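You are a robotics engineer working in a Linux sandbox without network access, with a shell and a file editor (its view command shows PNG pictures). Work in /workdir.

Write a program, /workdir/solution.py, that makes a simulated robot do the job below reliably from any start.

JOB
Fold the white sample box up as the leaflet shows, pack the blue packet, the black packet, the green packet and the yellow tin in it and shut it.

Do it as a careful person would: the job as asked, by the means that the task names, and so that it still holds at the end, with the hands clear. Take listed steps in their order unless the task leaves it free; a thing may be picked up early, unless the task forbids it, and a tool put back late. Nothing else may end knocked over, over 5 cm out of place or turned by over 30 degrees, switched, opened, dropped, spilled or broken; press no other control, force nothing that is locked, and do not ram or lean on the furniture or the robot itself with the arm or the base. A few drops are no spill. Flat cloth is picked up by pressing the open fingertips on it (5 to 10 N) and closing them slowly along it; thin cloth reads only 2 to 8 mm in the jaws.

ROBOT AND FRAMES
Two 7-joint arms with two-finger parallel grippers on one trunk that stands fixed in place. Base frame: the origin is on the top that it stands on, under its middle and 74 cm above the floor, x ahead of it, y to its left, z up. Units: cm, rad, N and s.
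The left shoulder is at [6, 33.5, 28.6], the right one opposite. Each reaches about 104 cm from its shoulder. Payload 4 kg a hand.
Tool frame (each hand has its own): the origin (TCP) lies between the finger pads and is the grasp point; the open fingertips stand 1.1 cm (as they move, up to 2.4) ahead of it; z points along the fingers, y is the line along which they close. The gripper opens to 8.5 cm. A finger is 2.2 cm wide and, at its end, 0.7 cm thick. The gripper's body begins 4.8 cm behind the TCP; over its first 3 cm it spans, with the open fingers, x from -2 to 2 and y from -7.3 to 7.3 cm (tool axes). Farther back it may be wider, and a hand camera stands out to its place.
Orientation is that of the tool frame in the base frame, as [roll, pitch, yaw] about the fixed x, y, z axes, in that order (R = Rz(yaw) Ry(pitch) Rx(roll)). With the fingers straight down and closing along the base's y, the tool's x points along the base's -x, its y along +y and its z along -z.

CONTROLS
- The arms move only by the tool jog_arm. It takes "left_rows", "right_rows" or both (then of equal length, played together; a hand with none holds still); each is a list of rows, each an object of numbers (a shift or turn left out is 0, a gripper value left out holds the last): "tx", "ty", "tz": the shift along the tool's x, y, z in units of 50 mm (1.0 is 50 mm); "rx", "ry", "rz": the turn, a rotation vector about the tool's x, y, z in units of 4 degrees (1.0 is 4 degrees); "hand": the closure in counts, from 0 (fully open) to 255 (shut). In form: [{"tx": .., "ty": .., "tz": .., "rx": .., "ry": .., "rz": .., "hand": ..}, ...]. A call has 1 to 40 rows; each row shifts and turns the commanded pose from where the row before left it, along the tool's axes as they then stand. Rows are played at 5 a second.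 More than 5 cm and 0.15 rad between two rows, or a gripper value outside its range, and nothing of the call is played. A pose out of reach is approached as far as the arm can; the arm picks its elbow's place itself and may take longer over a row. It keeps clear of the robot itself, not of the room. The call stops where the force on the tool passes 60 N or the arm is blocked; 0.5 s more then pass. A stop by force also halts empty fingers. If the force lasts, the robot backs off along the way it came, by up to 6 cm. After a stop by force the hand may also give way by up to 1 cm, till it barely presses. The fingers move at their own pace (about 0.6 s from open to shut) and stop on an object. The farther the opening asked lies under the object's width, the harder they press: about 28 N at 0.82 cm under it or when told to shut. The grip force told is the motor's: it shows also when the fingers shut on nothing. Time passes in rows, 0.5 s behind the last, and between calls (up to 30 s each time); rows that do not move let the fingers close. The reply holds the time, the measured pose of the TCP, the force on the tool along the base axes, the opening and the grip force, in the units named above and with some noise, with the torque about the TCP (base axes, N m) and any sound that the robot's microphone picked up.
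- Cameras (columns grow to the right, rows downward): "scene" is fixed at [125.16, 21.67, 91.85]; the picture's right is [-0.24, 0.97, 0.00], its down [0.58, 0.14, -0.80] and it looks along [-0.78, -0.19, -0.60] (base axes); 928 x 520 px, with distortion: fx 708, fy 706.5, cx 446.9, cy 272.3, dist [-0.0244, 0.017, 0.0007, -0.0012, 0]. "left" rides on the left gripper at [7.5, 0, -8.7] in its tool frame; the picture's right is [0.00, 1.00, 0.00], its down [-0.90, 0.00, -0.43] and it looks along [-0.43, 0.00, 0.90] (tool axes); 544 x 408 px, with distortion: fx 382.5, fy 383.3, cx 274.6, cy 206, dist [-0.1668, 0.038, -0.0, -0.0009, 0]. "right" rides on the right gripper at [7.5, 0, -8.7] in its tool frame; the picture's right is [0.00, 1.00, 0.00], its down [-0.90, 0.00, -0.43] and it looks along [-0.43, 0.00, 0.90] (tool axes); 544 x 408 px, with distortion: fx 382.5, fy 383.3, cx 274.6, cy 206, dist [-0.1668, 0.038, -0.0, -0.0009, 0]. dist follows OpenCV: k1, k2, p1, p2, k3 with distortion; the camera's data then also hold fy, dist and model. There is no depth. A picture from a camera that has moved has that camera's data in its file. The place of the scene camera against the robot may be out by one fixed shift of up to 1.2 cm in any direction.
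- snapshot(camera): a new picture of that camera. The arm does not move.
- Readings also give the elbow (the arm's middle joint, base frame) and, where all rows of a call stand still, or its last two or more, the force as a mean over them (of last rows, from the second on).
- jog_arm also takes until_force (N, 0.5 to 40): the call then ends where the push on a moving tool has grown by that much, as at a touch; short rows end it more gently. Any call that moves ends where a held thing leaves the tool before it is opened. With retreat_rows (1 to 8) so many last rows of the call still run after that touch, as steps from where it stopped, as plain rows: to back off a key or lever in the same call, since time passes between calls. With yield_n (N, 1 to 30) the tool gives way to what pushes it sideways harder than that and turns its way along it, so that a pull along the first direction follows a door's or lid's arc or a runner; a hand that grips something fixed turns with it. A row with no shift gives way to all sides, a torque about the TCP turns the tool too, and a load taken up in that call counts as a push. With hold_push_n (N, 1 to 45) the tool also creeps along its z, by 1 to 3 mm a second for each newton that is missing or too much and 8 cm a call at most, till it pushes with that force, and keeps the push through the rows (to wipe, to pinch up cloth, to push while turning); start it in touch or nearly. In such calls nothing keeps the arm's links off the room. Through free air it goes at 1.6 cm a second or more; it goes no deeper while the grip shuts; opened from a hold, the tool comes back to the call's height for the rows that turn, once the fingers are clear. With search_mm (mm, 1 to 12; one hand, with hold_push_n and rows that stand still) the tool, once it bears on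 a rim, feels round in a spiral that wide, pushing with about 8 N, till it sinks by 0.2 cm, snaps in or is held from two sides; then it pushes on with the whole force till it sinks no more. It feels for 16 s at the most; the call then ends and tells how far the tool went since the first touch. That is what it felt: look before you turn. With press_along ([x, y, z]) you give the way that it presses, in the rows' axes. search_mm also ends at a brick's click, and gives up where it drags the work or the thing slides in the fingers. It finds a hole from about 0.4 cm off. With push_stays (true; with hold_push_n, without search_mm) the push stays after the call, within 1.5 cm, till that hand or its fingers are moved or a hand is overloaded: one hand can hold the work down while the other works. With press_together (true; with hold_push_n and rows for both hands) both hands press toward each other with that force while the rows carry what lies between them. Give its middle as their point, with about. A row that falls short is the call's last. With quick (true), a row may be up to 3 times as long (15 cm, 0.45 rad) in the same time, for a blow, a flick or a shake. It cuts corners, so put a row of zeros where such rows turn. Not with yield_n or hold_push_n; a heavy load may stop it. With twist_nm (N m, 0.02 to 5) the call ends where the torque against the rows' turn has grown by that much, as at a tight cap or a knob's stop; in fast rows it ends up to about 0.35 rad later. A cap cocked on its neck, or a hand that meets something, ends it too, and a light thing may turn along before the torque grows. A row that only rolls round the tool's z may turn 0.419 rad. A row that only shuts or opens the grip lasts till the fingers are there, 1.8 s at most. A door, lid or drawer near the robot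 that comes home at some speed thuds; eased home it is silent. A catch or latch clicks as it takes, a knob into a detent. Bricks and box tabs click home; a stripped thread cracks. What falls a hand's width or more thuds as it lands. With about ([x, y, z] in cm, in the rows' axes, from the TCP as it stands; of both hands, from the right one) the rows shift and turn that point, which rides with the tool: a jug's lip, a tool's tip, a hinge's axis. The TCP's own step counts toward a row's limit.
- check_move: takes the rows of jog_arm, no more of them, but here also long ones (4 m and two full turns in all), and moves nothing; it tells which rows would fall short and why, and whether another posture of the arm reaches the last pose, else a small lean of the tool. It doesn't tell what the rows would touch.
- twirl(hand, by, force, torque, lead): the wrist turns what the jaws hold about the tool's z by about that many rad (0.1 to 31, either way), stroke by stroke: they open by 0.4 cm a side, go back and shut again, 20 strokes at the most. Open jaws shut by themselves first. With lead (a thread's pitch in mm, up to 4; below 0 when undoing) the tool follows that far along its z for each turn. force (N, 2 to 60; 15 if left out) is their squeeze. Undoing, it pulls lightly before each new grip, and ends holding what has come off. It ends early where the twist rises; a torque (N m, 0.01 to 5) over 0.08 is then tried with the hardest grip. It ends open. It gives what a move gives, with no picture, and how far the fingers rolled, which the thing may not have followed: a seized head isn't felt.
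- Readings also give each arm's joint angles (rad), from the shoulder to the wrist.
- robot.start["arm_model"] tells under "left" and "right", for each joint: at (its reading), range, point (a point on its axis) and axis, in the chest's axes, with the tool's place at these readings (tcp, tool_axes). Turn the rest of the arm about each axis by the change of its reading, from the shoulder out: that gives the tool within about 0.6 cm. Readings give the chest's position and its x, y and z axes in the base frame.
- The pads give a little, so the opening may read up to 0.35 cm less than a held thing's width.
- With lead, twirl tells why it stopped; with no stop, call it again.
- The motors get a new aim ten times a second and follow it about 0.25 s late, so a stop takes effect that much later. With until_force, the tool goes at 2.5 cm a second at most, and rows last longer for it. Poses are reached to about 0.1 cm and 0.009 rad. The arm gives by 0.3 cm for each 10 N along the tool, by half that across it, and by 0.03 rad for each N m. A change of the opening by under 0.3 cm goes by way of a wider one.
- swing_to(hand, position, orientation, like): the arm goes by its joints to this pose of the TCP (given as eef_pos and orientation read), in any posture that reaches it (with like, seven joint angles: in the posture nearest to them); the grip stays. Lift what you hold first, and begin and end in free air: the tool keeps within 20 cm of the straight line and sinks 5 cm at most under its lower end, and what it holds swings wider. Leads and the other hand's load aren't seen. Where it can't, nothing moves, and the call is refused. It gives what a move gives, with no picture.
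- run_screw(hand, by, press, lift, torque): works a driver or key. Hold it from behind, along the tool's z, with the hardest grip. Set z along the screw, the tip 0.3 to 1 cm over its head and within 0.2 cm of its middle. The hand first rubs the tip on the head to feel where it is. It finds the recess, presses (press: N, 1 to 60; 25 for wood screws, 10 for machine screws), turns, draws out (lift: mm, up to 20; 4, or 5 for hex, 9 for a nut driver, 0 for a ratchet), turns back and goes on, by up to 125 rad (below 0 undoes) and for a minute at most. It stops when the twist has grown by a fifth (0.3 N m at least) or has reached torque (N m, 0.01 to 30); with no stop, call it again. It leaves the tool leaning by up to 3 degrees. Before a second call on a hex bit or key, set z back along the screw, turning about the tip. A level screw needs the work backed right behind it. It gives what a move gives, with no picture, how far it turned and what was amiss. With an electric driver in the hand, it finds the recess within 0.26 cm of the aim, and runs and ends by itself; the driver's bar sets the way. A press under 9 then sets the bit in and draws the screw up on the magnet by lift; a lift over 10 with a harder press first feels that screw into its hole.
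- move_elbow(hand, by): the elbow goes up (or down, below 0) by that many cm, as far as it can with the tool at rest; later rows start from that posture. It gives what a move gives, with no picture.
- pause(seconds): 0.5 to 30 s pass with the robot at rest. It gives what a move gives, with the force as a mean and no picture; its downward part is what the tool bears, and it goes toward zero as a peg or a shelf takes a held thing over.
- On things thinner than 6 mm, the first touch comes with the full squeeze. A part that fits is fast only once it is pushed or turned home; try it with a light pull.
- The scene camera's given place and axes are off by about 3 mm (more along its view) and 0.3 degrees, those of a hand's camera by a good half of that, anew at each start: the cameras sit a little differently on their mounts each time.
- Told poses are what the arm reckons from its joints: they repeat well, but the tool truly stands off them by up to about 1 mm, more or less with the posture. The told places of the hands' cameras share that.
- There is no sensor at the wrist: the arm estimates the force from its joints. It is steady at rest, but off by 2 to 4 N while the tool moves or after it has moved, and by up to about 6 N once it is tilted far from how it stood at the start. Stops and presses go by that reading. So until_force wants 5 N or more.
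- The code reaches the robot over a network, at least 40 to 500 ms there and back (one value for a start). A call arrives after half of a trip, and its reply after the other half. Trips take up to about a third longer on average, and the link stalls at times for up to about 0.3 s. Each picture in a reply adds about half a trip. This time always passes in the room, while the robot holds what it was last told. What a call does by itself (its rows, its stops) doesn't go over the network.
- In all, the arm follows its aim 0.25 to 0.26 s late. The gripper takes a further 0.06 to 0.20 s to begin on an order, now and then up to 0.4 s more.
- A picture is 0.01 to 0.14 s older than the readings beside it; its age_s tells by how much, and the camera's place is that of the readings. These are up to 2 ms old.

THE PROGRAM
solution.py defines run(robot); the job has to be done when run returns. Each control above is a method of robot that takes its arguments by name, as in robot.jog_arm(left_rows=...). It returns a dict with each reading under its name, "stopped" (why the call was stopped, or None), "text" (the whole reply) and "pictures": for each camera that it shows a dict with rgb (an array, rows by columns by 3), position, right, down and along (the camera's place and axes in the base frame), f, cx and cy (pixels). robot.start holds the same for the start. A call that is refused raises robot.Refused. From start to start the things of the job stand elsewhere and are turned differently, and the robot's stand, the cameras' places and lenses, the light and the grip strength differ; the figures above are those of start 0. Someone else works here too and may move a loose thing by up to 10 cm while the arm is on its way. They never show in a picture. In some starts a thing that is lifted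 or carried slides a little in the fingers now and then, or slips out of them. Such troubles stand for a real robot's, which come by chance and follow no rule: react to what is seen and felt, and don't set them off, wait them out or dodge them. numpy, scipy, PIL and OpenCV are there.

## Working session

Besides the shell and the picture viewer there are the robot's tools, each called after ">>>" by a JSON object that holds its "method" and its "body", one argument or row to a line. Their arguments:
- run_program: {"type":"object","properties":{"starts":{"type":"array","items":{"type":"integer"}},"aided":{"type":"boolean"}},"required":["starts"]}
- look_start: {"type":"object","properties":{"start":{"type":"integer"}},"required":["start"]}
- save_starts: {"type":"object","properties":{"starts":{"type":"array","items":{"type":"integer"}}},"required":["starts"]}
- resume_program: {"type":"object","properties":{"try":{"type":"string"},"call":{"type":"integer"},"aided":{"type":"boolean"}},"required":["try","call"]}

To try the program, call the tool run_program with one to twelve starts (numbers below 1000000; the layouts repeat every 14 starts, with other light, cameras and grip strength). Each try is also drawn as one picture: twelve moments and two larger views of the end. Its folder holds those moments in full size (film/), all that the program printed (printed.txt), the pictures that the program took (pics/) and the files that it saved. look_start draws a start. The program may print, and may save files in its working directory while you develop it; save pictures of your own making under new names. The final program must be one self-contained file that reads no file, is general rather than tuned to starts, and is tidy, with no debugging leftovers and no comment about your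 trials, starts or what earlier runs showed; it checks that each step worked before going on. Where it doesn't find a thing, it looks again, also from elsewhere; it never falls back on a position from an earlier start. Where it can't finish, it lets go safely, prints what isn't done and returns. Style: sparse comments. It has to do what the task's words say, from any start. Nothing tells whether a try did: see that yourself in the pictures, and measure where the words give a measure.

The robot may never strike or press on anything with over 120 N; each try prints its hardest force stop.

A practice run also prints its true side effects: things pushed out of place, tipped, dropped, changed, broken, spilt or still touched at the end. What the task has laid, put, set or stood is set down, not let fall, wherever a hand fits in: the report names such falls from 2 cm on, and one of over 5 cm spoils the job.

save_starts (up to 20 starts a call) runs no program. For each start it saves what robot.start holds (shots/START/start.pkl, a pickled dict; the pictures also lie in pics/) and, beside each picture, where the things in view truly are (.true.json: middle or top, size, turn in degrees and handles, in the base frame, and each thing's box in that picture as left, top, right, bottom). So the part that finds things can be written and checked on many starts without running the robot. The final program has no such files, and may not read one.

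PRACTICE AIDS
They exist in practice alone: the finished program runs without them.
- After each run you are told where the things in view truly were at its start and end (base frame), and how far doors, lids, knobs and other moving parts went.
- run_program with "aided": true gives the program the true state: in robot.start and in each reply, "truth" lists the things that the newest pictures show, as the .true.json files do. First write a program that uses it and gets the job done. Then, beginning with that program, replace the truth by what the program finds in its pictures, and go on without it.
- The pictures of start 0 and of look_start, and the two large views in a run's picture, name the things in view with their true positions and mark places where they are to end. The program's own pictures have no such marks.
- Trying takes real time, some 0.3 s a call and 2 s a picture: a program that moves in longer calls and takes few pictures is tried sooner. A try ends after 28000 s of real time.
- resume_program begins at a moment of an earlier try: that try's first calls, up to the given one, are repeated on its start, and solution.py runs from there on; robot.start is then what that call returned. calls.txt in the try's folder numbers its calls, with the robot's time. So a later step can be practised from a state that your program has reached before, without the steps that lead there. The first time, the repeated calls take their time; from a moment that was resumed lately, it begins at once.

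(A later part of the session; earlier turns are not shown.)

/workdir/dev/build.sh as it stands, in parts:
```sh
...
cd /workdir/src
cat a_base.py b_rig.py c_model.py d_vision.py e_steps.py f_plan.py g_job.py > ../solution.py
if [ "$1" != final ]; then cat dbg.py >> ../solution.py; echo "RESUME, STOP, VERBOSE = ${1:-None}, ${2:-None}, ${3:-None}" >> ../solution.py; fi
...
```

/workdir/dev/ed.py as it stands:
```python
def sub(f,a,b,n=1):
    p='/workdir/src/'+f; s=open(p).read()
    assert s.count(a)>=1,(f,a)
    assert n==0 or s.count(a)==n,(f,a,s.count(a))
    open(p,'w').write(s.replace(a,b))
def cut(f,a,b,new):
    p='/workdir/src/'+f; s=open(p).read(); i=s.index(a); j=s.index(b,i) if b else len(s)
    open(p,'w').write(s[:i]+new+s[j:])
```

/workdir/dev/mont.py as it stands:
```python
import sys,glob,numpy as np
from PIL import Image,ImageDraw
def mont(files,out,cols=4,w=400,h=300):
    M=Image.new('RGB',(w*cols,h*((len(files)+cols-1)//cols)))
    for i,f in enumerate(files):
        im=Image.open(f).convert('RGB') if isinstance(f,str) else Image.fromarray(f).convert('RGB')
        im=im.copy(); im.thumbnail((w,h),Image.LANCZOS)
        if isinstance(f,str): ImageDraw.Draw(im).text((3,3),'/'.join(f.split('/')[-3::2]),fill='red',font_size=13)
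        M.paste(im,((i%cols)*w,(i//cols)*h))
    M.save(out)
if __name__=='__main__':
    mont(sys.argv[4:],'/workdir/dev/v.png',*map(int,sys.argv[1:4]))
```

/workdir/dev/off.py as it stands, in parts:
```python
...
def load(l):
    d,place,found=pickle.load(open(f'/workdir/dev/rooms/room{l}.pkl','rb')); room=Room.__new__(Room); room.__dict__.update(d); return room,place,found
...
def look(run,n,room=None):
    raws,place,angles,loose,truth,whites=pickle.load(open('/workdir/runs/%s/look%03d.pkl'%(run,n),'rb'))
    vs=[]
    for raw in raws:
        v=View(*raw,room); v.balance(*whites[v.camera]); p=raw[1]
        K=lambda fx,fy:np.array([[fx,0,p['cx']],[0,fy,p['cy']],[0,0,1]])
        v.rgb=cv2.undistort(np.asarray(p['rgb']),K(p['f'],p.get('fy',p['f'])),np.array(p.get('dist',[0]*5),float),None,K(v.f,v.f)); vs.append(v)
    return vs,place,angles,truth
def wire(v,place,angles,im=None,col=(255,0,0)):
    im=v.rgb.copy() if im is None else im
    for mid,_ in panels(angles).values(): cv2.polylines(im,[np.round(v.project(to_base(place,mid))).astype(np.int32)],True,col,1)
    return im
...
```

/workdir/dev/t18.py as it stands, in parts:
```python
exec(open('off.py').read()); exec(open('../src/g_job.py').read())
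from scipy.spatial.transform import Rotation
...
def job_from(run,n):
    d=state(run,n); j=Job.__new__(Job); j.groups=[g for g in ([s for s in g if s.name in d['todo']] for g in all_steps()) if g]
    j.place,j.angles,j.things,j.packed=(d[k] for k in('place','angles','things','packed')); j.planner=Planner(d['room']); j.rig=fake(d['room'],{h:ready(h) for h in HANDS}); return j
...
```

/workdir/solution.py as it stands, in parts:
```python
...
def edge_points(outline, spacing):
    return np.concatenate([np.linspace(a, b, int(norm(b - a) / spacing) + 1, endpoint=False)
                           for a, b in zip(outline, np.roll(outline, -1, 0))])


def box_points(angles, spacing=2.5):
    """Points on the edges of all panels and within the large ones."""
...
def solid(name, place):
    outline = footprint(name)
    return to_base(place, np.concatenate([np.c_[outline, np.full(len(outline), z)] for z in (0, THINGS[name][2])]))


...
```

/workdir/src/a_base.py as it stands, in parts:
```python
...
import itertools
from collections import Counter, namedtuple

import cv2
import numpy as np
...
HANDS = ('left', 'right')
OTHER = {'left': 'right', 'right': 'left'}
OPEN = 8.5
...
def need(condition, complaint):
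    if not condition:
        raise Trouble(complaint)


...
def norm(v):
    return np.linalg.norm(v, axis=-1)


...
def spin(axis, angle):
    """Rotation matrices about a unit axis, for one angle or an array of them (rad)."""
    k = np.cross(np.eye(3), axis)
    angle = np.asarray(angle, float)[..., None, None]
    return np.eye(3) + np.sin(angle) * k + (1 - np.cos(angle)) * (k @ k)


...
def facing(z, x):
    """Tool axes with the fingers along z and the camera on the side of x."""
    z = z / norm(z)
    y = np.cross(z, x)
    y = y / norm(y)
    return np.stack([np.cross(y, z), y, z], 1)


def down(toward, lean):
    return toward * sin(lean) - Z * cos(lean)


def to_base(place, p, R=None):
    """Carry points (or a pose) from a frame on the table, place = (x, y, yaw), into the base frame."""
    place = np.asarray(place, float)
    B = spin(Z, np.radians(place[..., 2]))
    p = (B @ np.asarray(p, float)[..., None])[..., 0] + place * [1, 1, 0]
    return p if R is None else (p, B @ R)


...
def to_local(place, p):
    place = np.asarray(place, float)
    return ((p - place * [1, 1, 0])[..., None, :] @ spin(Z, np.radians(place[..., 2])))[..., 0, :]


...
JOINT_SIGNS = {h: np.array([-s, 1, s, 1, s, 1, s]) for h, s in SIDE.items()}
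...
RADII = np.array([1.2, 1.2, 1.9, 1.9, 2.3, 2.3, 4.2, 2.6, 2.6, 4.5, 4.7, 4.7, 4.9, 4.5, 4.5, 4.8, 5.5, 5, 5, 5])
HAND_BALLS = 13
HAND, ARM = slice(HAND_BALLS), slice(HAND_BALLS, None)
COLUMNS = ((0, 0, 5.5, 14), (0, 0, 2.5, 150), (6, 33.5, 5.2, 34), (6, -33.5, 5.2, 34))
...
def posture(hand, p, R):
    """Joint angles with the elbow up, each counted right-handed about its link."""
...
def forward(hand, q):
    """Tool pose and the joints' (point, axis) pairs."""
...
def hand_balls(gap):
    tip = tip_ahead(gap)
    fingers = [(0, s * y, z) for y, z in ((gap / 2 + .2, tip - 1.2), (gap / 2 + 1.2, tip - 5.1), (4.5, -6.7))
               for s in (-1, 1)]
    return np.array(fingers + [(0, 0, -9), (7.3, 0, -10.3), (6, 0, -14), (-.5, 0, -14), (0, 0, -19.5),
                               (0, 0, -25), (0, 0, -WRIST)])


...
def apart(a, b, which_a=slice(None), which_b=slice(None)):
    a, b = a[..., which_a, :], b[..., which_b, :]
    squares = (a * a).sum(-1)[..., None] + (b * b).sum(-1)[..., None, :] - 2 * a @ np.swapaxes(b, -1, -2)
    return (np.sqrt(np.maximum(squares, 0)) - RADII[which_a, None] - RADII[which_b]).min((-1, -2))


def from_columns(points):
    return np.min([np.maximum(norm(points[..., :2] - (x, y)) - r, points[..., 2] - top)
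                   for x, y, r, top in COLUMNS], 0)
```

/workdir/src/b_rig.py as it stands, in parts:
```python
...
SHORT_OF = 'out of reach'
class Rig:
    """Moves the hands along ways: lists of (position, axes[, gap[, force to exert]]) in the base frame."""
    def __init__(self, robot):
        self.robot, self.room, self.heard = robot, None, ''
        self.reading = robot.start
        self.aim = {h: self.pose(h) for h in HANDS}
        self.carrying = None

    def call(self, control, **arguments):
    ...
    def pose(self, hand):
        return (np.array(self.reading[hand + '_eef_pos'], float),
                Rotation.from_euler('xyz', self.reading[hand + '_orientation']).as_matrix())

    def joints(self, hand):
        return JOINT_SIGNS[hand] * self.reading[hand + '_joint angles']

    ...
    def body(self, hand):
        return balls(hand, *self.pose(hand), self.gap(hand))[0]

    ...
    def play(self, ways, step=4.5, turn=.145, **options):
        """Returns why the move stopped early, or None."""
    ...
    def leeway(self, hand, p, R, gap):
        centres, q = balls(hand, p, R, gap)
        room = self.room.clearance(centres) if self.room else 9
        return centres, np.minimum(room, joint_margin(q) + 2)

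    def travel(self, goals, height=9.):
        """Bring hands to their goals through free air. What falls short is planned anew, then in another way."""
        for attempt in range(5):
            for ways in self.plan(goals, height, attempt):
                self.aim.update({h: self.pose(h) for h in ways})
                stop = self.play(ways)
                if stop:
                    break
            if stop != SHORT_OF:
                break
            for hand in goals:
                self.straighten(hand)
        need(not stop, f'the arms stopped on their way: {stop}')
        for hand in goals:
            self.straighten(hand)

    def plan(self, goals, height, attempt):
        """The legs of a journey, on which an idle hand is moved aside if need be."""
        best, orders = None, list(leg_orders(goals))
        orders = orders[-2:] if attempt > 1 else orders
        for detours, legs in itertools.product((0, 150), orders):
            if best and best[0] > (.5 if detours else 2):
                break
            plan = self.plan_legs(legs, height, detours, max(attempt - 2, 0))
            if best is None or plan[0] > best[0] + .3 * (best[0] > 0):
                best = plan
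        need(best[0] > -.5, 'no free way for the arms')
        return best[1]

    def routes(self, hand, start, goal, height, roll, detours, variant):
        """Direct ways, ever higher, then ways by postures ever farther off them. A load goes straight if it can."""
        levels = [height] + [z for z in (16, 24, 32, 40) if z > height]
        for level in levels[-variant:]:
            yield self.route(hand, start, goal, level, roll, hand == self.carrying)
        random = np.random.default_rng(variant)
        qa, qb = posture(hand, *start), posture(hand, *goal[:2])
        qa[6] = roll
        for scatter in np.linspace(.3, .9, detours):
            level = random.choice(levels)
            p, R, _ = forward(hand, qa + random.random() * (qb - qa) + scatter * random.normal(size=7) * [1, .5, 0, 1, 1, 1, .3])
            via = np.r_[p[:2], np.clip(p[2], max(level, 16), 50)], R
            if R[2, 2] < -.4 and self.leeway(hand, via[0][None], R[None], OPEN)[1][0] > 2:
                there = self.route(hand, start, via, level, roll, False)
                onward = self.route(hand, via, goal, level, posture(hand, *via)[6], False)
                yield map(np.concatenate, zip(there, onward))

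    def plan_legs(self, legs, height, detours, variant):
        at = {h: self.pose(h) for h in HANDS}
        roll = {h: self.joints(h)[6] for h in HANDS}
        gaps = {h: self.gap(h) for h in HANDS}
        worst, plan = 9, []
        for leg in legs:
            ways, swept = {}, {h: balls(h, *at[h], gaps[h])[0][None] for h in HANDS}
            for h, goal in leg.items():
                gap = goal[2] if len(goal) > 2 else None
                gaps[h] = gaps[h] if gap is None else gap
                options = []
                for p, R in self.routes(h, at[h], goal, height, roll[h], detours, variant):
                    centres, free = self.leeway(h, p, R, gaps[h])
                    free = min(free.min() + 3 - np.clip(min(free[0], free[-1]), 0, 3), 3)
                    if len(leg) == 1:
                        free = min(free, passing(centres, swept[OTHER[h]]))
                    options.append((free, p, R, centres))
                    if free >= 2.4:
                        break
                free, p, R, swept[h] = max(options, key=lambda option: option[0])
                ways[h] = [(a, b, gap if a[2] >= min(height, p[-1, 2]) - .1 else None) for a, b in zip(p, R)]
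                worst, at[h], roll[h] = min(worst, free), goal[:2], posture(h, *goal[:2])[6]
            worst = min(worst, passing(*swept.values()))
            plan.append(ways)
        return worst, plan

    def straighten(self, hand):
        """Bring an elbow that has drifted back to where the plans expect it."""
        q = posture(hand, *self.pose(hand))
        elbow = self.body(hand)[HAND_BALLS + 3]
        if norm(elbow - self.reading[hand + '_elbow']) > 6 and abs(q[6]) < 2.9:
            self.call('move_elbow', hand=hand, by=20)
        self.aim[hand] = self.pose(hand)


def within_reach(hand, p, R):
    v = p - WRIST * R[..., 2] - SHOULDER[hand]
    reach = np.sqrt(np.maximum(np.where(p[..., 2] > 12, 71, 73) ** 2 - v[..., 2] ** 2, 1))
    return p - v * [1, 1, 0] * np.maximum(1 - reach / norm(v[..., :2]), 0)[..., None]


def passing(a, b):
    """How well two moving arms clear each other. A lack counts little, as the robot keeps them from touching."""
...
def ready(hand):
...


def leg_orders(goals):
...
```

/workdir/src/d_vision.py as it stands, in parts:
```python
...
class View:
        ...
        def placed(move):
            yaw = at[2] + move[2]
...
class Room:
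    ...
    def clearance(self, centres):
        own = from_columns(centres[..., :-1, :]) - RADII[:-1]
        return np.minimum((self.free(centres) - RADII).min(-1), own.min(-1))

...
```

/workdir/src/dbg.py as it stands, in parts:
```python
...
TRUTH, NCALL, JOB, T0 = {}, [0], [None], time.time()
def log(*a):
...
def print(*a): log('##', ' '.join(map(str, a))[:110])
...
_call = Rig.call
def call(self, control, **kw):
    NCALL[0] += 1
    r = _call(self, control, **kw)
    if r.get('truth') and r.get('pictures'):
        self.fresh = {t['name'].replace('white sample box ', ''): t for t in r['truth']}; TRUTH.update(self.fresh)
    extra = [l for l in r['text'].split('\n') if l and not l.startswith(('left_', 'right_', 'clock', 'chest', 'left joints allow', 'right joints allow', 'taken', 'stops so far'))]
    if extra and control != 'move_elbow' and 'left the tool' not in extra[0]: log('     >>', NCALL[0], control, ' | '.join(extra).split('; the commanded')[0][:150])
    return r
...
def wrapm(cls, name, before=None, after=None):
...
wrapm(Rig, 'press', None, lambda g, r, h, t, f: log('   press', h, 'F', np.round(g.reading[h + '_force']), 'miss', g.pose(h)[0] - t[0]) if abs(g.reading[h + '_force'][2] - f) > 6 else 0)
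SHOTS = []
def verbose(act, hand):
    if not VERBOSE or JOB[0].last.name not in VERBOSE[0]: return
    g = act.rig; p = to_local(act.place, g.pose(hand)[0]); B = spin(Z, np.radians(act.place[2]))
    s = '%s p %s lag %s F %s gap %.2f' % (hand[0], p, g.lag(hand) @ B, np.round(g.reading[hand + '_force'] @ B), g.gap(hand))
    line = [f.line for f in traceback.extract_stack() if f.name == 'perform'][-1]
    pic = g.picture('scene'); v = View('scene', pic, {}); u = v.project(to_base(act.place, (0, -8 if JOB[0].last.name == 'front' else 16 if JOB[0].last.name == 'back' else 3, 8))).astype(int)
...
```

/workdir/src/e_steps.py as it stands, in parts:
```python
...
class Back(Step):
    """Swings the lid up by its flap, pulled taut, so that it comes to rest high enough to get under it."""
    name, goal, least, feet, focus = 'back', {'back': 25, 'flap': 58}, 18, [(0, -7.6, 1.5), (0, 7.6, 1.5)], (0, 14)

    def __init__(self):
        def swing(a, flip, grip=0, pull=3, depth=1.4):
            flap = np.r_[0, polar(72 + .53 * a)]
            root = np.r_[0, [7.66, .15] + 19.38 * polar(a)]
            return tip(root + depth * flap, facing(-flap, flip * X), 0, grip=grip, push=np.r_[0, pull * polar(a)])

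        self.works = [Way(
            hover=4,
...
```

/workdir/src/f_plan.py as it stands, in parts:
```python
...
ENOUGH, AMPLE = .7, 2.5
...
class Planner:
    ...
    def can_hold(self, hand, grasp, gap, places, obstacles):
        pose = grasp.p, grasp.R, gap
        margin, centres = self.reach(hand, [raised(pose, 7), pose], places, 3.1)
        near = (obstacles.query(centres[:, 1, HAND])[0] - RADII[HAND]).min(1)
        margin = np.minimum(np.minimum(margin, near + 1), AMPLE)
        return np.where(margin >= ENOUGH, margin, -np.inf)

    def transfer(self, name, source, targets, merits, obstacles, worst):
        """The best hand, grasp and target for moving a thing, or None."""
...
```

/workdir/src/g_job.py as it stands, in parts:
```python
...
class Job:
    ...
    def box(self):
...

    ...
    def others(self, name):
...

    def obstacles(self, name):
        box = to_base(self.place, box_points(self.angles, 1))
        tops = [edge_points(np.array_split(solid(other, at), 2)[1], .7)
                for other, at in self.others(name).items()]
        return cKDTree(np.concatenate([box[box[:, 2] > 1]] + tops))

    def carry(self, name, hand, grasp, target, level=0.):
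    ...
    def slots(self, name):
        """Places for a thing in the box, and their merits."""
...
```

```bash
cd /workdir; python3 - <<'E'
import pickle,glob
d=pickle.load(open(sorted(glob.glob('shots/*/start.pkl'))[0],'rb'))
m=d['arm_model']
for h in ('left','right'): print(m[h]['range'])
E
grep -n -B3 -A6 swing_to dev/lib1.py | head -50; grep -l "joint 1 at its end" runs/*/log.txt; cd dev; python3 - <<'E'
exec(open('off.py').read())
import glob,json
for f in sorted(glob.glob('/workdir/runs/049_start12/pics/*_right.json'))[-16:]:
    p=json.load(open(f)); r,dn,al=(np.array(p[k]) for k in('right','down','along')); x=-.903*dn-.43*al; z=-.43*dn+.903*al; R=np.stack([x,r,z],1); t=np.array(p['position'])-R@(7.5,0,-8.7)
    print(f[-14:],t,z,x,posture('right',t,R))
E
```

```text
[[-3.05433, 3.05433], [-2.19911, 2.19911], [-3.05433, 3.05433], [0.03491, 2.53073], [-3.05433, 3.05433], [-2.04204, 2.04204], [-3.05433, 3.05433]]
[[-3.05433, 3.05433], [-2.19911, 2.19911], [-3.05433, 3.05433], [0.03491, 2.53073], [-3.05433, 3.05433], [-2.04204, 2.04204], [-3.05433, 3.05433]]
84-    def swing(s,h,p,R):
85-        k=s.kin[h]; q,e=k.ik(p,R,s.q(h))
86-        if e>1e-2: log('   ik fail',e)
87:        r=s.take(s.robot.swing_to(hand=h,position=[float(x) for x in p],orientation=[float(x) for x in Rot.from_matrix(R).as_euler('xyz')],like=[float(x) for x in q])); s.sync(h)
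88-        log('   swing',q,s.q(h)); return r
89-    def snap(s,c): return s.take(s.robot.snapshot(camera=c))
90-    def box(s):
91-        t=s.truth['inside']; s.B=rv([0,0,rad(t['yaw'])]); s.c=np.array(t['top'])*[1,1,0]-s.B@[0,.17,0]
92-    def W(s,*p): return s.c+s.B@np.array(p,float)
93-    def V(s,*p): return s.B@np.array(p,float)
runs/030_start0/log.txt
runs/030_start12/log.txt
runs/030_start13/log.txt
runs/030_start2/log.txt
runs/030_start3/log.txt
runs/030_start6/log.txt
runs/049_start12/log.txt
430_right.json [  3.37 -46.79   9.79] [ 0.26  0.43 -0.87] [-0.45 -0.74 -0.5 ] [-1.96  0.46 -0.    2.36  0.11  0.85  0.07]
451_right.json [24.97 -4.76 29.18] [ 0.16  0.27 -0.95] [0.47 0.82 0.31] [ 0.97 -0.1   0.    2.06  0.03  0.87 -0.1 ]
456_right.json [  3.53 -46.71   9.81] [ 0.26  0.43 -0.86] [-0.45 -0.74 -0.5 ] [-1.95  0.46 -0.    2.36  0.11  0.85  0.07]
468_right.json [21.14 -4.24 29.41] [ 0.15  0.26 -0.95] [0.48 0.83 0.3 ] [ 1.11 -0.14  0.    2.08 -0.02  0.89  0.07]
470_right.json [17.99 10.48  9.28] [ 0.   -0.26 -0.97] [-0.   -0.97  0.26] [ 1.34  0.76  0.    1.5  -0.06  1.14  2.95]
487_right.json [25.66 -4.96 29.15] [ 0.05  0.3  -0.95] [0.17 0.94 0.31] [ 0.82 -0.06  0.    2.03  0.21  0.93 -0.68]
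493_right.json [17.69  9.53  9.84] [-0.  0. -1.] [ 1.   -0.02 -0.  ] [1.3  0.58 0.   1.81 0.   0.75 1.32]
503_right.json [20.77 -3.86 29.38] [ 0.16  0.26 -0.95] [0.47 0.83 0.31] [ 1.14 -0.13  0.    2.08 -0.04  0.89  0.11]
508_right.json [ 32.12 -18.65  29.37] [ 0.16  0.27 -0.95] [0.48 0.82 0.31] [ 0.3  -0.17  0.    2.11  0.25  0.98 -0.86]
523_right.json [ 28.11 -17.81  29.24] [ 0.15  0.26 -0.95] [0.48 0.82 0.31] [ 0.41 -0.26  0.    2.17  0.22  0.99 -0.74]
529_right.json [ 41.12 -54.54  29.33] [ 0.3  -0.   -0.95] [ 0.95 -0.    0.3 ] [-0.68  0.1  -0.    1.85  0.24  0.96 -0.79]
532_right.json [ 44.6  -52.54  29.36] [-0.15 -0.27 -0.95] [-0.47 -0.83  0.31] [-0.24  0.35 -0.    1.52 -0.31  1.37  1.92]
535_right.json [ 42.25 -52.47  29.37] [ 0.15 -0.27 -0.95] [ 0.47 -0.83  0.31] [-0.33  0.1  -0.    1.85 -0.25  0.97  0.84]
552_right.json [ 41.07 -54.54  29.44] [ 0.31 -0.   -0.95] [ 0.95 -0.    0.31] [-0.69  0.09 -0.    1.85  0.24  0.96 -0.8 ]
555_right.json [ 44.64 -52.56  29.39] [-0.15 -0.27 -0.95] [-0.47 -0.83  0.31] [-0.25  0.35 -0.    1.52 -0.31  1.37  1.92]
558_right.json [ 42.24 -52.45  29.34] [ 0.15 -0.27 -0.95] [ 0.47 -0.83  0.31] [-0.33  0.1  -0.    1.85 -0.25  0.97  0.85]
```

```bash
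cd /workdir/runs; awk '/FOLD back/{p=1} p' 049_start11/log.txt | cut -c1-200; grep -h -A2 "FOLD back" 049_start{7,9,10,13}/log.txt | cut -c1-170; grep -B3 -m1 "FOLD back" 049_start11/log.txt | cut -c1-200; ls 049_start11/look* | tail -8; cd ../dev; python3 - <<'E'
exec(open('off.py').read())
import glob
ims=[]
for f in sorted(glob.glob('/workdir/runs/049_start11/look*.pkl'))[-9:]:
    n=int(f[-7:-4]); vs,pl,ang,tr=look('049_start11',n)
    im=wire(vs[0],pl,ang); cv2.putText(im,str(n),(5,20),0,.7,(255,255,0),2); ims.append(cv2.resize(im,None,fx=.8,fy=.8))
cv2.imwrite('v.png',np.vstack([np.hstack(ims[i:i+3]) for i in (0,3,6)])[...,::-1])
E
```

```text
[371 1112s 1041r] FOLD back right 0 0
   look at [  25.1  -27.1 -120.5] err [ 0.53 -0.16] 0.5 m0.96 n1 back=13 | fw=90 iw=97 llwng=94 l=28 lf=52 rlwng=96 wt=79
## Setback: the fold stands at only 13 degrees
   look at [  24.7  -26.4 -120.1] err [ 0.21 -0.92] 0.9 m0.92 n2 back=16 | fw=90 iw=97 llwng=94 l=28 lf=52 rlwng=96 wt=79
[394 1175s 1092r] FOLD back right 1 0
   look at [  24.2  -25.8 -120.3] err [-0.19 -0.75] -0.3 m0.98 n1 back=13 | fw=90 iw=100 llwng=94 l=26 lf=50 rlwng=96 wt=72
## Setback: the fold stands at only 13 degrees
   look at [  24.3  -26.2 -119.9] err [ 0.1 -0.5] 0.1 m0.96 n2 back=13 | fw=90 iw=100 llwng=94 l=26 lf=50 rlwng=96 wt=72
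[416 1240s 1145r] FOLD back right 0 0
   hover False at [  24.5  -26.7 -119.9] err [ 0.48 -0.  ] 0.1
[423 1266s 1158r] FOLD back right 0 1
   look at [  24.   -26.2 -120.3] err [ 0.33 -0.4 ] -0.3 m0.91 n1 back=11 | fw=90 iw=69 llwng=94 l=23 lf=50 rlwng=96 wt=72
## Setback: the fold stands at only 11 degrees
   look at [  24.   -26.1 -119.5] err [ 0.23 -0.46] 0.5 m0.90 n2 back=11 | fw=90 iw=69 llwng=94 l=23 lf=50 rlwng=96 wt=72
[446 1326s 1211r] FOLD back right 0 0
     >> 452 jog_arm stopped in row 13 (left hand): the force on the tool changed by as much as was asked
## Setback: the left hand met something on its way down
   look at [  24.9  -26.5 -120.1] err [ 0.16 -0.27] -0.1 m0.89 n2 back=11 | fw=52 iw=67 llwng=94 l=23 lf=50 rlwng=96 wt=47
[462 1374s 1238r] FOLD back right 1 1
   hover False at [  25.5  -26.9 -119.9] err [0.18 0.42] 0.1
[468 1392s 1248r] FOLD back right 1 1
     >> 472 jog_arm stopped in row 12 (left hand): the force on the tool changed by as much as was asked
## Setback: the left hand met something on its way down
## Stopped, as the left hand met something on its way down. Not done: back, lid
END 1259r fw=41 iw=67 lbe=74 lfe=84 llwng=94 ls=86 l=23 lf=50 rbe=73 rfe=82 rlwng=96 rs=86 wt=48
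[325 859s 862r] FOLD back right 0 0
   look at [ 53.4  -4.  176.7] err [-0.1  -0.36] 0.7 m0.98 n1 back=19 | bw=23 fw=89 iw=94 llwng=96 lf=58 rlwng=94 wt=84
[341 897s 902r] FOLD lid right 0 0
--
[342 928s 954r] FOLD back right 0 0
   look at [  47.1   19.8 -159.9] err [ 0.14 -0.11] 0.1 m0.99 n1 back=20 | bw=24 fw=89 iw=90 llwng=96 lf=57 rlwng=94 wt=86
[358 966s 999r] FOLD lid right 0 0
--
[368 983s 940r] FOLD back right 0 0
   look at [ 40.8   4.6 177.5] err [ 0.34 -0.12] 0.5 m0.97 n1 back=18 | bw=23 fw=90 iw=97 llwng=95 lf=57 rlwng=94 wt=80
[384 1019s 982r] FOLD lid right 0 0
--
[308 824s 848r] FOLD back right 0 0
   look at [ 56.1   3.3 176.9] err [-0.34 -0.19] -0.1 m0.99 n1 back=18 | bw=23 fw=89 iw=94 llwng=96 lf=57 rlwng=94 wt=84
[324 860s 885r] FOLD lid right 0 0
[336 1004s 951r] PACK green packet left db0.5 [12. 12. 90.] -> [ 28. -37. 618.] err [  9.8 -12.4]
[351 1047s 981r] PACK yellow tin left db1.0 [18. 23.  0.] -> [ 24. -28. 438.] err [-0.1  0.1]
[362 1074s 1013r] SLIDE left [-9.  1.  5.] 0.5 to [  25.6  -26.8 -121.3] 12
[371 1112s 1041r] FOLD back right 0 0
049_start11/look394.pkl
049_start11/look410.pkl
049_start11/look416.pkl
049_start11/look423.pkl
049_start11/look440.pkl
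049_start11/look446.pkl
049_start11/look462.pkl
049_start11/look468.pkl
```

View /workdir/dev/v.png

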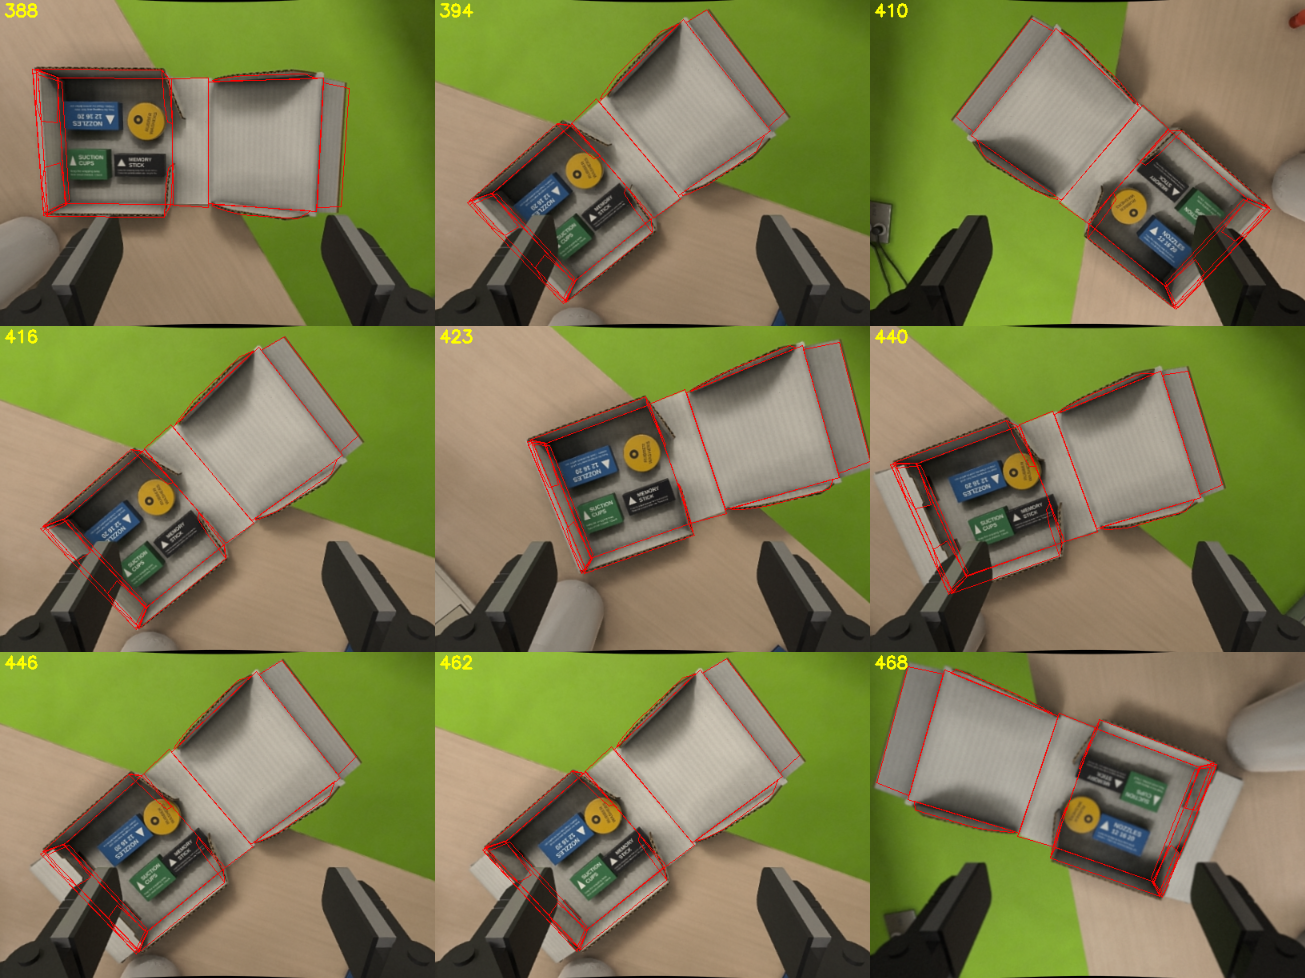

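```bash
cd /workdir/runs; head -48 049_start11/log.txt | cut -c1-170; cd ../dev; python3 - <<'E'
import pickle,glob
for run in ('049_start11','049_start12','049_start9','049_start10'):
  print(run,end=': ')
  for f in sorted(glob.glob('/workdir/runs/%s/look*.pkl'%run)):
    t=pickle.load(open(f,'rb'))[4]
    print(f[-7:-4],*['%.0f'%t[k]['now'] for k in ('left back ear','right back ear') if k in t],end=' | ')
  print()
E
```

```text
[29 88s 140r] survey at [  19.7   -7.8 -161.7] err [0.11 0.03] -0.7 blu [ 29  16 104] bla [ 28  28 326] gre [ 1 25  4] yel [18 23  0]
[29 88s 140r] FOLD s- left 0 13
   settle 0.09 bears 0.94
   look at [  19.7   -8.  -161.5] err [0.16 0.18] -0.5 m0.97 n1 s-=86 | lbe=-12 lfe=-12 ls=86
[49 150s 211r] SLIDE left [-9.  0.  5.] 0.0 to [  29.7  -14.  -171.5] 6
[58 194s 242r] FOLD s+ left 0 9
   settle 0.36 bears 0.76
   look at [  29.4  -13.9 -172. ] err [0.38 0.09] -0.0 m0.91 n1 s+=87 | lbe=-12 lfe=-12 ls=86 rbe=-11 rfe=-11 rs=85
[80 260s 296r] FOLD e-+ right 1 0
   look at [  29.1  -13.9 -172.6] err [ 0.53 -0.05] 0.4 m0.95 n1 e-+=84 | lbe=85 lfe=-12 ls=86 rbe=-11 rfe=-11 rs=85
[98 308s 343r] FOLD e-- left 0 7
   look at [  28.9  -14.  -171.7] err [0.46 0.19] 0.3 m0.96 n1 e--=102 | lbe=85 lfe=85 ls=86 rbe=-11 rfe=-11 rs=85
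[115 351s 377r] FOLD e+- left 0 7
   look at [  29.   -14.1 -171.7] err [0.38 0.25] 0.3 m0.96 n1 e+-=88 | lbe=85 lfe=85 ls=86 rbe=-11 rfe=90 rs=80
[131 390s 422r] SLIDE left [9. 0. 5.] 0.0 to [ 29.  -28.1   8.3] 19
[141 437s 459r] FOLD e++ left 0 5
   look at [ 28.3 -28.1   9.1] err [-0.47  0.12] 0.1 m0.99 n1 e++=87 | iw=1 lbe=85 lfe=85 ls=86 rbe=86 rfe=90 rs=86
[158 481s 509r] SLIDE left [-9.  0.  5.] 0.0 to [ 30.3 -32.1  19.1] 3
[170 521s 534r] FOLD inner right 0 6
   settle 0.13 bears 0.87
   look at [ 30.  -32.2  18.9] err [-0.39  0.1 ] -0.1 m0.99 n1 inner=25 | iw=17 wt=5
[185 560s 574r] FOLD front right 0 4
     >> 208 jog_arm heard: click, click
   look at [ 30.  -32.   18.5] err [-0.25  0.2 ] 0.5 m0.99 n1 front=89 | fw=90 iw=96 wt=83
[213 650s 674r] FOLD w+ right 0 2
   settle 0.11 bears 0.89
   look at [ 30.  -32.1  18.7] err [0.05 0.11] 0.7 m0.99 n1 w+=107 | fw=90 iw=96 rlwng=96 wt=83
[232 703s 725r] FOLD flap right 0 19
   settle 0.09 bears 0.79
   look at [ 29.8 -32.7  18.7] err [-0.39 -0.14] -0.3 m0.99 n1 flap=62 | fw=90 iw=96 lf=62 rlwng=96 wt=83
[253 762s 783r] SLIDE right [9. 0. 5.] 0.0 to [ 25.8 -32.7 -11.3] 4
[262 792s 804r] FOLD w- left 0 0
   settle 0.00 bears 0.79
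   look at [ 25.9 -32.8 -11.3] err [-0.31 -0.23] -0.3 m0.98 n1 w-=95 | fw=90 iw=96 llwng=94 lf=62 rlwng=96 wt=82
[283 851s 852r] PACK blue packet left db0.5 [ 29.  16. 104.] -> [ 22. -35. 619.] err [-0.05  0.05]
[298 893s 881r] PACK black packet left db0.5 [ 28.  28. 326.] -> [ 30. -30. 438.] err [0.  0.1]
[310 926s 904r] PARK green packet left db6.5 [ 1. 25.  4.] -> [12. 12. 90.] err [-0.35  0.4 ]
## Setback: the green packet is not between the fingers
[326 966s 929r] PARK green packet left db6.5 [ 1. 25.  4.] -> [12. 12. 90.] err [-1.05  0.2 ]
[336 1004s 951r] PACK green packet left db0.5 [12. 12. 90.] -> [ 28. -37. 618.] err [  9.8 -12.4]
[351 1047s 981r] PACK yellow tin left db1.0 [18. 23.  0.] -> [ 24. -28. 438.] err [-0.1  0.1]
[362 1074s 1013r] SLIDE left [-9.  1.  5.] 0.5 to [  25.6  -26.8 -121.3] 12
[371 1112s 1041r] FOLD back right 0 0
   look at [  25.1  -27.1 -120.5] err [ 0.53 -0.16] 0.5 m0.96 n1 back=13 | fw=90 iw=97 llwng=94 l=28 lf=52 rlwng=96 wt=79
## Setback: the fold stands at only 13 degrees
   look at [  24.7  -26.4 -120.1] err [ 0.21 -0.92] 0.9 m0.92 n2 back=16 | fw=90 iw=97 llwng=94 l=28 lf=52 rlwng=96 wt=79
[394 1175s 1092r] FOLD back right 1 0
   look at [  24.2  -25.8 -120.3] err [-0.19 -0.75] -0.3 m0.98 n1 back=13 | fw=90 iw=100 llwng=94 l=26 lf=50 rlwng=96 wt=72
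049_start11: 025 0 0 | 049 -12 0 | 058 -12 0 | 080 -12 -11 | 098 85 -11 | 115 85 -11 | 131 85 -11 | 141 85 -11 | 158 85 86 | 170 85 86 | 185 85 86 | 213 85 86 | 232 85 86 | 253 85 86 | 262 85 86 | 283 85 86 | 298 85 86 | 310 85 86 | 326 85 86 | 351 85 86 | 362 68 86 | 371 68 85 | 388 70 85 | 394 70 85 | 410 72 85 | 416 72 85 | 423 72 85 | 440 74 73 | 446 74 73 | 462 74 73 | 468 74 73 | 
049_start12: 028 0 0 | 076 0 0 | 087 0 0 | 122 -12 0 | 131 -12 0 | 152 -12 -12 | 168 -12 88 | 186 85 88 | 206 85 88 | 224 85 87 | 242 85 87 | 258 85 87 | 286 85 87 | 297 85 87 | 316 85 87 | 336 85 87 | 355 85 87 | 379 85 87 | 404 85 87 | 418 85 87 | 439 85 86 | 452 85 86 | 460 85 86 | 471 85 86 | 
049_start9: 026 0 0 | 053 -11 0 | 078 -11 -11 | 096 -11 -11 | 114 85 -11 | 130 85 -11 | 147 85 87 | 173 85 87 | 182 85 87 | 200 85 87 | 228 85 86 | 247 85 86 | 268 85 86 | 277 85 86 | 298 85 86 | 309 85 86 | 320 85 86 | 331 85 86 | 342 85 86 | 358 85 87 | 363 85 87 | 394 89 89 | 
049_start10: 028 0 0 | 043 0 0 | 073 0 0 | 094 0 -12 | 114 -10 -12 | 130 -10 -12 | 147 -9 -12 | 156 -9 -12 | 172 85 -12 | 188 85 84 | 204 85 84 | 233 84 84 | 242 84 84 | 261 84 84 | 283 84 84 | 303 84 84 | 314 84 84 | 335 84 84 | 346 84 84 | 358 84 84 | 368 84 84 | 384 85 84 | 389 85 84 | 419 89 89 | 
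```

```bash
cd /workdir/dev; cat > t19.py <<'E'
exec(open('t18.py').read().split("if __name__")[0])
def info(run,n,name):
    j=job_from(run,n); ob=j.obstacles(name)
    mv=j.planner.transfer(name,j.things[name],*j.slots(name),ob,2.6)
    if not mv: return print(run,n,name,'none')
    hand,g,t=mv; p,R=placed(t,[(g.p,g.R,None)])[0][:2]; B=spin(Z,np.radians(j.place[2]))
    c=p+hand_balls(g.width+.8)@R.T
    print(run,n,name,hand,g.drawback,'local',to_local(j.place,t*[1,1,0])[:2],'z',R[:,2]@B,'y',R[:,1]@B); print(to_local(j.place,c[:6]).round(1).tolist(),(ob.query(c)[0]-RADII[HAND]).round(1))
info('049_start11',351,'yellow tin'); info('049_start12',418,'black packet'); info('049_start12',439,'black packet'); info('049_start9',309,'black packet')
E
python3 t19.py
```

```text
049_start11 351 yellow tin left 1.0 local [-2.5  4.5] z [-0.35 -0.35 -0.87] y [ 0.71 -0.71  0.  ]
[[-4.1, 7.1, 2.1], [0.1, 2.9, 2.1], [-3.5, 9.2, 5.5], [2.2, 3.5, 5.5], [-2.6, 10.8, 8.6], [3.8, 4.4, 8.6]] [ 0.3  0.4 -0.1  2.   2.8  2.5  2.2  3.1  6.1  5.9 10.5 15.7 20.4]
049_start12 418 black packet right 2.5 local [3.5 3. ] z [ 0.26 -0.   -0.97] y [-0. -1.  0.]
[[3.1, 6.9, 2.1], [3.1, -0.9, 2.1], [2.1, 7.9, 5.9], [2.1, -1.9, 5.9], [1.3, 7.5, 8.8], [1.3, -1.5, 8.8]] [-0.2  3.6 -0.1  3.3  2.5  4.2  4.3  6.5 10.1  7.7 12.2 17.2 22.4]
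049_start12 439 black packet right 0.0 local [3.4 3.4] z [ 0.  0. -1.] y [ 1. -0.  0.]
[[1.3, 3.4, 1.8], [5.5, 3.4, 1.8], [0.3, 3.4, 5.7], [6.5, 3.4, 5.7], [-1.1, 3.4, 9.5], [7.9, 3.4, 9.5]] [ 2.6  3.6  3.   0.5  4.7  2.1  3.8  6.1  9.3  8.1 13.  18.4 24. ]
049_start9 309 black packet left 0.0 local [3.4 3.4] z [ 0.  0. -1.] y [1. 0. 0.]
[[1.3, 3.4, 1.8], [5.5, 3.4, 1.8], [0.3, 3.4, 5.7], [6.5, 3.4, 5.7], [-1.1, 3.4, 9.5], [7.9, 3.4, 9.5]] [ 2.4  3.6  2.9  0.5  4.7  2.1  3.8  6.1  9.3  8.1 13.  18.4 24. ]
```

```bash
cd /workdir/src; python3 - <<'E'
exec(open('../dev/ed.py').read())
sub('g_job.py', """        box = to_base(self.place, box_points(self.angles, 1))
        tops = [edge_points(np.array_split(solid(other, at), 2)[1], .7)
                for other, at in self.others(name).items()]
        return cKDTree(np.concatenate([box[box[:, 2] > 1]] + tops))""",
"""        box = to_base(self.place, box_points(self.angles, 1))
        walls = [box[box[:, 2] * u > .9] * [1, 1, u] for u in (1, .8, .6, .4, .2)]
        tops = [edge_points(np.array_split(solid(other, at), 2)[1], .7)
                for other, at in self.others(name).items()]
        return cKDTree(np.concatenate(walls + tops))""")
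sub('f_plan.py', """        near = (obstacles.query(centres[:, 1, HAND])[0] - RADII[HAND]).min(1)
        margin = np.minimum(np.minimum(margin, near + 1), AMPLE)
        return np.where(margin >= ENOUGH, margin, -np.inf)""",
"""        near = (obstacles.query(centres[:, 1, HAND])[0] - RADII[HAND]).min(1)
        margin = np.minimum(np.minimum(margin, near + 1), AMPLE)
        between = obstacles.query(np.linspace(centres[:, 1, 0], centres[:, 1, 1], 9)[1:-1], distance_upper_bound=1)[0]
        return np.where((margin >= ENOUGH) & (between.min(0) > .9), margin, -np.inf)""")
sub('d_vision.py', """        own = from_columns(centres[..., :-1, :]) - RADII[:-1]
        return np.minimum((self.free(centres) - RADII).min(-1), own.min(-1))""",
"""        own = from_columns(centres[..., :-1, :]) - RADII[:-1]
        return np.minimum.reduce([(self.free(centres) - RADII).min(-1), own.min(-1), apart(centres, centres, HAND, UPPER_ARM)])""")
sub('a_base.py', "HAND, ARM = slice(HAND_BALLS), slice(HAND_BALLS, None)", "HAND, ARM, UPPER_ARM = slice(HAND_BALLS), slice(HAND_BALLS, None), slice(-3, None)")
sub('e_steps.py', """'back', {'back': 25, 'flap': 58}, 18, [(0, -7.6, 1.5), (0, 7.6, 1.5)], (0, 14)
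""", """'back', {'back': 22, 'flap': 58}, 11, [(0, -7.6, 1.5), (0, 7.6, 1.5)], (0, 14)
    halfway = [{'lid': 27, 'flap': 52}]
""")
cut('b_rig.py', "    def travel(self, goals", "    def routes(self", '''    def travel(self, goals, height=9.):
        """Bring hands to their goals through free air. What falls short is planned anew, around that posture."""
        self.barred = {h: np.zeros((0, 7)) for h in HANDS}
        for attempt in range(5):
            for ways in self.plan(goals, height, attempt):
                self.aim.update({h: self.pose(h) for h in ways})
                stop = self.play(ways)
                if stop:
                    break
            if stop != SHORT_OF:
                break
            for hand, way in ways.items():
                if attempt and f'{hand} hand {SHORT_OF}' in self.reading['text']:
                    q = np.array([posture(hand, p, R) for p, R, _ in way])
                    reached = norm(q - posture(hand, *self.pose(hand))).argmin()
                    self.barred[hand] = np.r_[self.barred[hand], q[reached + 2:reached + 3]]
                self.straighten(hand)
        need(not stop, f'the arms stopped on their way: {stop}')
        for hand in goals:
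            self.straighten(hand)

    def plan(self, goals, height, attempt):
        """The legs of a journey, on which an idle hand is moved aside if need be."""
        best, orders = None, list(leg_orders(goals))
        orders = orders[-2:] if attempt > 1 else orders
        for detours, legs in itertools.product((0, 150), orders):
            if best and best[0] > (1.2 if detours else 2):
                break
            plan = self.plan_legs(legs, height, detours, max(attempt - 2, 0))
            if best is None or plan[0] > best[0] + .3 * (best[0] > 0):
                best = plan
        need(best[0] > -.5, 'no free way for the arms')
        return best[1]

''')
sub('b_rig.py', """                    options.append((free, p, R, centres))""", """                    if (norm(posture(h, p, R)[:, None] - self.barred[h]) < .12).any():
                        free = min(free, -.3)
                    options.append((free, p, R, centres))""")
sub('b_rig.py', "        self.carrying = None\n", "        self.carrying = self.barred = None\n")
cut('b_rig.py', "    def straighten(self", "def within_reach", '''    def straighten(self, hand):
        """Bring an elbow that has drifted, or a shoulder that has wound up, back to where the plans expect it."""
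        p, R = self.pose(hand)
        q = posture(hand, p, R)
        if norm(self.body(hand)[HAND_BALLS + 3] - self.reading[hand + '_elbow']) > 6 and abs(q[6]) < 2.9:
            self.call('move_elbow', hand=hand, by=20)
        if abs(self.joints(hand)[0] - q[0]) > 1.3 and abs(q[6]) < 3 and p[2] > 25 and hand != self.carrying:
            centres, free = self.leeway(hand, *forward(hand, np.linspace(self.joints(hand), q, 12))[:2], OPEN)
            if min(free.min(), apart(centres, self.body(OTHER[hand])[None]).min()) > 2.5:
                with suppress(Trouble):
                    self.call('swing_to', hand=hand, position=p.tolist(), like=(JOINT_SIGNS[hand] * q).tolist(),
                              orientation=list(self.reading[hand + '_orientation']))
        self.aim[hand] = self.pose(hand)


''')
sub('a_base.py', "from collections import Counter, namedtuple\n", "from collections import Counter, namedtuple\nfrom contextlib import suppress\n")
sub('dbg.py', "SHOTS = []\n", """SHOTS = []
def wound(g, r, h):
    d = g.joints(h) - posture(h, *g.pose(h))
    if abs(d[0]) > 1.3: log('     wound', NCALL[0], h, g.joints(h), g.pose(h)[0])
wrapm(Rig, 'straighten', None, wound)
""")
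sub('dbg.py', "    r = _call(self, control, **kw)\n", "    if control == 'swing_to': log('     swing', NCALL[0], kw['hand'], self.joints(kw['hand']))\n    r = _call(self, control, **kw)\n")
E
cd ../dev; python3 t19.py; python3 t18.py | grep -v "^[0-9]* \["; cd ..; sh dev/build.sh; cat >> solution.py <<'E'
def run(robot):
    g = Rig(robot)
    for x in (38, 46):
        g.travel({'right': (np.array([x, -40., 30]), facing(down(X,15), X), OPEN), 'left': ready('left')}, 20)
        p, R = g.pose('right'); q = posture('right', p, R); log(q, g.joints('right'))
        f = q.copy(); f[0] += np.pi if q[0] < 0 else -np.pi; f[1] *= -1; f[2] = -3.0 if q[0] < 0 else 3.
        try: g.call('swing_to', hand='right', position=p.tolist(), like=(JOINT_SIGNS['right'] * f).tolist(), orientation=list(g.reading['right_orientation']))
        except Trouble as t: log(t)
        log(g.joints('right'), g.reading['clock'], g.pose('right')[0])
        g.straighten('right'); log(g.joints('right'), g.reading['clock'], g.pose('right')[0])
E
```

```text
049_start11 351 yellow tin right 1.0 local [-2.5  4.5] z [-0.35  0.35 -0.87] y [-0.71 -0.71  0.  ]
[[0.1, 6.1, 2.1], [-4.1, 1.9, 2.1], [2.2, 5.5, 5.5], [-3.5, -0.2, 5.5], [3.8, 4.6, 8.6], [-2.6, -1.8, 8.6]] [ 0.3 -0.2  0.8  1.9  2.4  3.8  4.6  1.1  4.3  7.  10.1 14.4 19.3]
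049_start12 418 black packet right 2.5 local [3.  2.5] z [ 0.26 -0.   -0.97] y [0. 1. 0.]
[[2.6, -1.4, 2.1], [2.6, 6.4, 2.1], [1.6, -2.4, 5.9], [1.6, 7.4, 5.9], [0.8, -2.0, 8.8], [0.8, 7.0, 8.8]] [ 3.1  0.2  2.7  0.2  3.8  2.8  4.8  2.9  6.7  8.2 12.3 17.1 22.3]
049_start12 439 black packet right 2.5 local [3.  2.5] z [ 0.26 -0.   -0.97] y [0. 1. 0.]
[[2.6, -1.4, 2.1], [2.6, 6.4, 2.1], [1.6, -2.4, 5.9], [1.6, 7.4, 5.9], [0.8, -2.0, 8.8], [0.8, 7.0, 8.8]] [ 3.1  0.2  2.7  0.2  3.8  2.8  4.8  2.9  6.7  8.2 12.3 17.1 22.3]
049_start9 309 black packet left 0.0 local [3.4 3.4] z [ 0.  0. -1.] y [1. 0. 0.]
[[1.3, 3.4, 1.8], [5.5, 3.4, 1.8], [0.3, 3.4, 5.7], [6.5, 3.4, 5.7], [-1.1, 3.4, 9.5], [7.9, 3.4, 9.5]] [ 2.4  2.1  2.9  0.5  4.7  2.1  3.8  6.1  9.3  8.1 13.  18.4 24. ]Traceback (most recent call last):
  File "/workdir/dev/t18.py", line 17, in <module>
    plan=rig.plan({'right':b},10,att)
  File "<string>", line 187, in plan
  File "<string>", line 226, in plan_legs
AttributeError: 'Rig' object has no attribute 'barred'
```

>>> {"method": "run_program", "body": {
  "starts": [7],
  "aided": true
}}

```text
start 7: the program ran to its end; ended at 35 s after 6 calls; force stops 0; side effects: none; picture: runs/050_start7/film.png
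truly, at the start (base frame, cm): white sample box middle [52.2, 13.5, 0.2], turned 177.0 degrees; blue packet middle [45.0, 42.5, 1.0], turned 176.0 degrees; white sample box inside top [52.2, 13.3, 0.3], turned 177.0 degrees; black packet middle [42.9, 56.3, 0.9], turned 22.0 degrees; green packet middle [53.5, 51.1, 1.0], turned 156.0 degrees; yellow tin middle [61.8, 44.5, 0.9], turned -1.0 degrees; white sample box right back ear middle [40.5, 3.9, 0.2], turned to 0.0 degrees (shut 90.0, open 0.0); leaflet middle [16.5, -5.2, 13.3], turned 90.0 degrees; white sample box right lid wing middle [41.1, -6.2, 0.2], turned to 0.0 degrees (shut 90.0, open 0.0); white sample box right side middle [41.0, 14.0, 0.2], turned to -0.0 degrees (shut 90.0, open 0.0); white sample box back wall middle [51.7, 3.3, 0.2], turned to -0.0 degrees (shut 90.0, open 0.0); white sample box lid middle [51.2, -6.4, 0.2], turned to -0.0 degrees (shut 90.0, open 0.0); white sample box inner wall middle [53.0, 29.4, 0.2], turned to -0.0 degrees (shut 90.0, open 0.0); white sample box right front ear middle [41.5, 24.3, 0.2], turned to -0.0 degrees (shut 90.0, open 0.0); white sample box wall top middle [52.9, 26.6, 0.2], turned to -0.0 degrees (shut 90.0, open 0.0); white sample box lid flap middle [50.8, -15.6, 0.2], turned to 0.0 degrees (shut 90.0, open 0.0)
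truly, at the end (base frame, cm): white sample box middle [52.2, 13.5, 0.2], turned 177.0 degrees; blue packet middle [45.0, 42.5, 1.0], turned 176.0 degrees; white sample box inside top [52.2, 13.3, 0.3], turned 177.0 degrees; black packet middle [42.9, 56.3, 0.9], turned 22.0 degrees; green packet middle [53.5, 51.1, 1.0], turned 156.0 degrees; yellow tin middle [61.8, 44.5, 0.9], turned -1.0 degrees; green seal ring middle [49.0, -43.0, 1.5], turned -90.0 degrees; black nozzle holder middle [37.0, -43.0, 2.6], turned -90.0 degrees; red suction cup middle [43.0, -34.0, 0.9], turned -90.0 degrees; seal rest middle [49.0, -43.0, 0.8], turned 90.0 degrees; grey end plate middle [41.0, -64.0, 1.8], turned 90.0 degrees; white sample box lid flap middle [50.8, -15.6, 0.2], turned to 0.0 degrees (shut 90.0, open 0.0); white sample box right front ear middle [41.5, 24.3, 0.2], turned to -0.0 degrees (shut 90.0, open 0.0); white sample box inner wall middle [53.0, 29.4, 0.2], turned to -0.0 degrees (shut 90.0, open 0.0); white sample box wall top middle [52.9, 26.6, 0.2], turned to -0.0 degrees (shut 90.0, open 0.0); white sample box front wall middle [52.7, 23.7, 0.2], turned to -0.0 degrees (shut 90.0, open 0.0)
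truly, parts that move: white sample box right back ear turns from 90 (shut) to 0 (open) degrees: 0 at the start, 0 to 0 on the way, 0 at the end; white sample box right lid wing turns from 90 (shut) to 0 (open) degrees: 0 at the start, 0 to 0 on the way, 0 at the end; white sample box right side turns from 90 (shut) to 0 (open) degrees: -0 at the start, -0 to -0 on the way, -0 at the end; white sample box back wall turns from 90 (shut) to 0 (open) degrees: -0 at the start, -0 to -0 on the way, -0 at the end; white sample box lid turns from 90 (shut) to 0 (open) degrees: -0 at the start, -0 to -0 on the way, -0 at the end; white sample box inner wall turns from 90 (shut) to 0 (open) degrees: -0 at the start, -0 to -0 on the way, -0 at the end; white sample box right front ear turns from 90 (shut) to 0 (open) degrees: -0 at the start, -0 to -0 on the way, -0 at the end; white sample box wall top turns from 90 (shut) to 0 (open) degrees: -0 at the start, -0 to -0 on the way, -0 at the end
```

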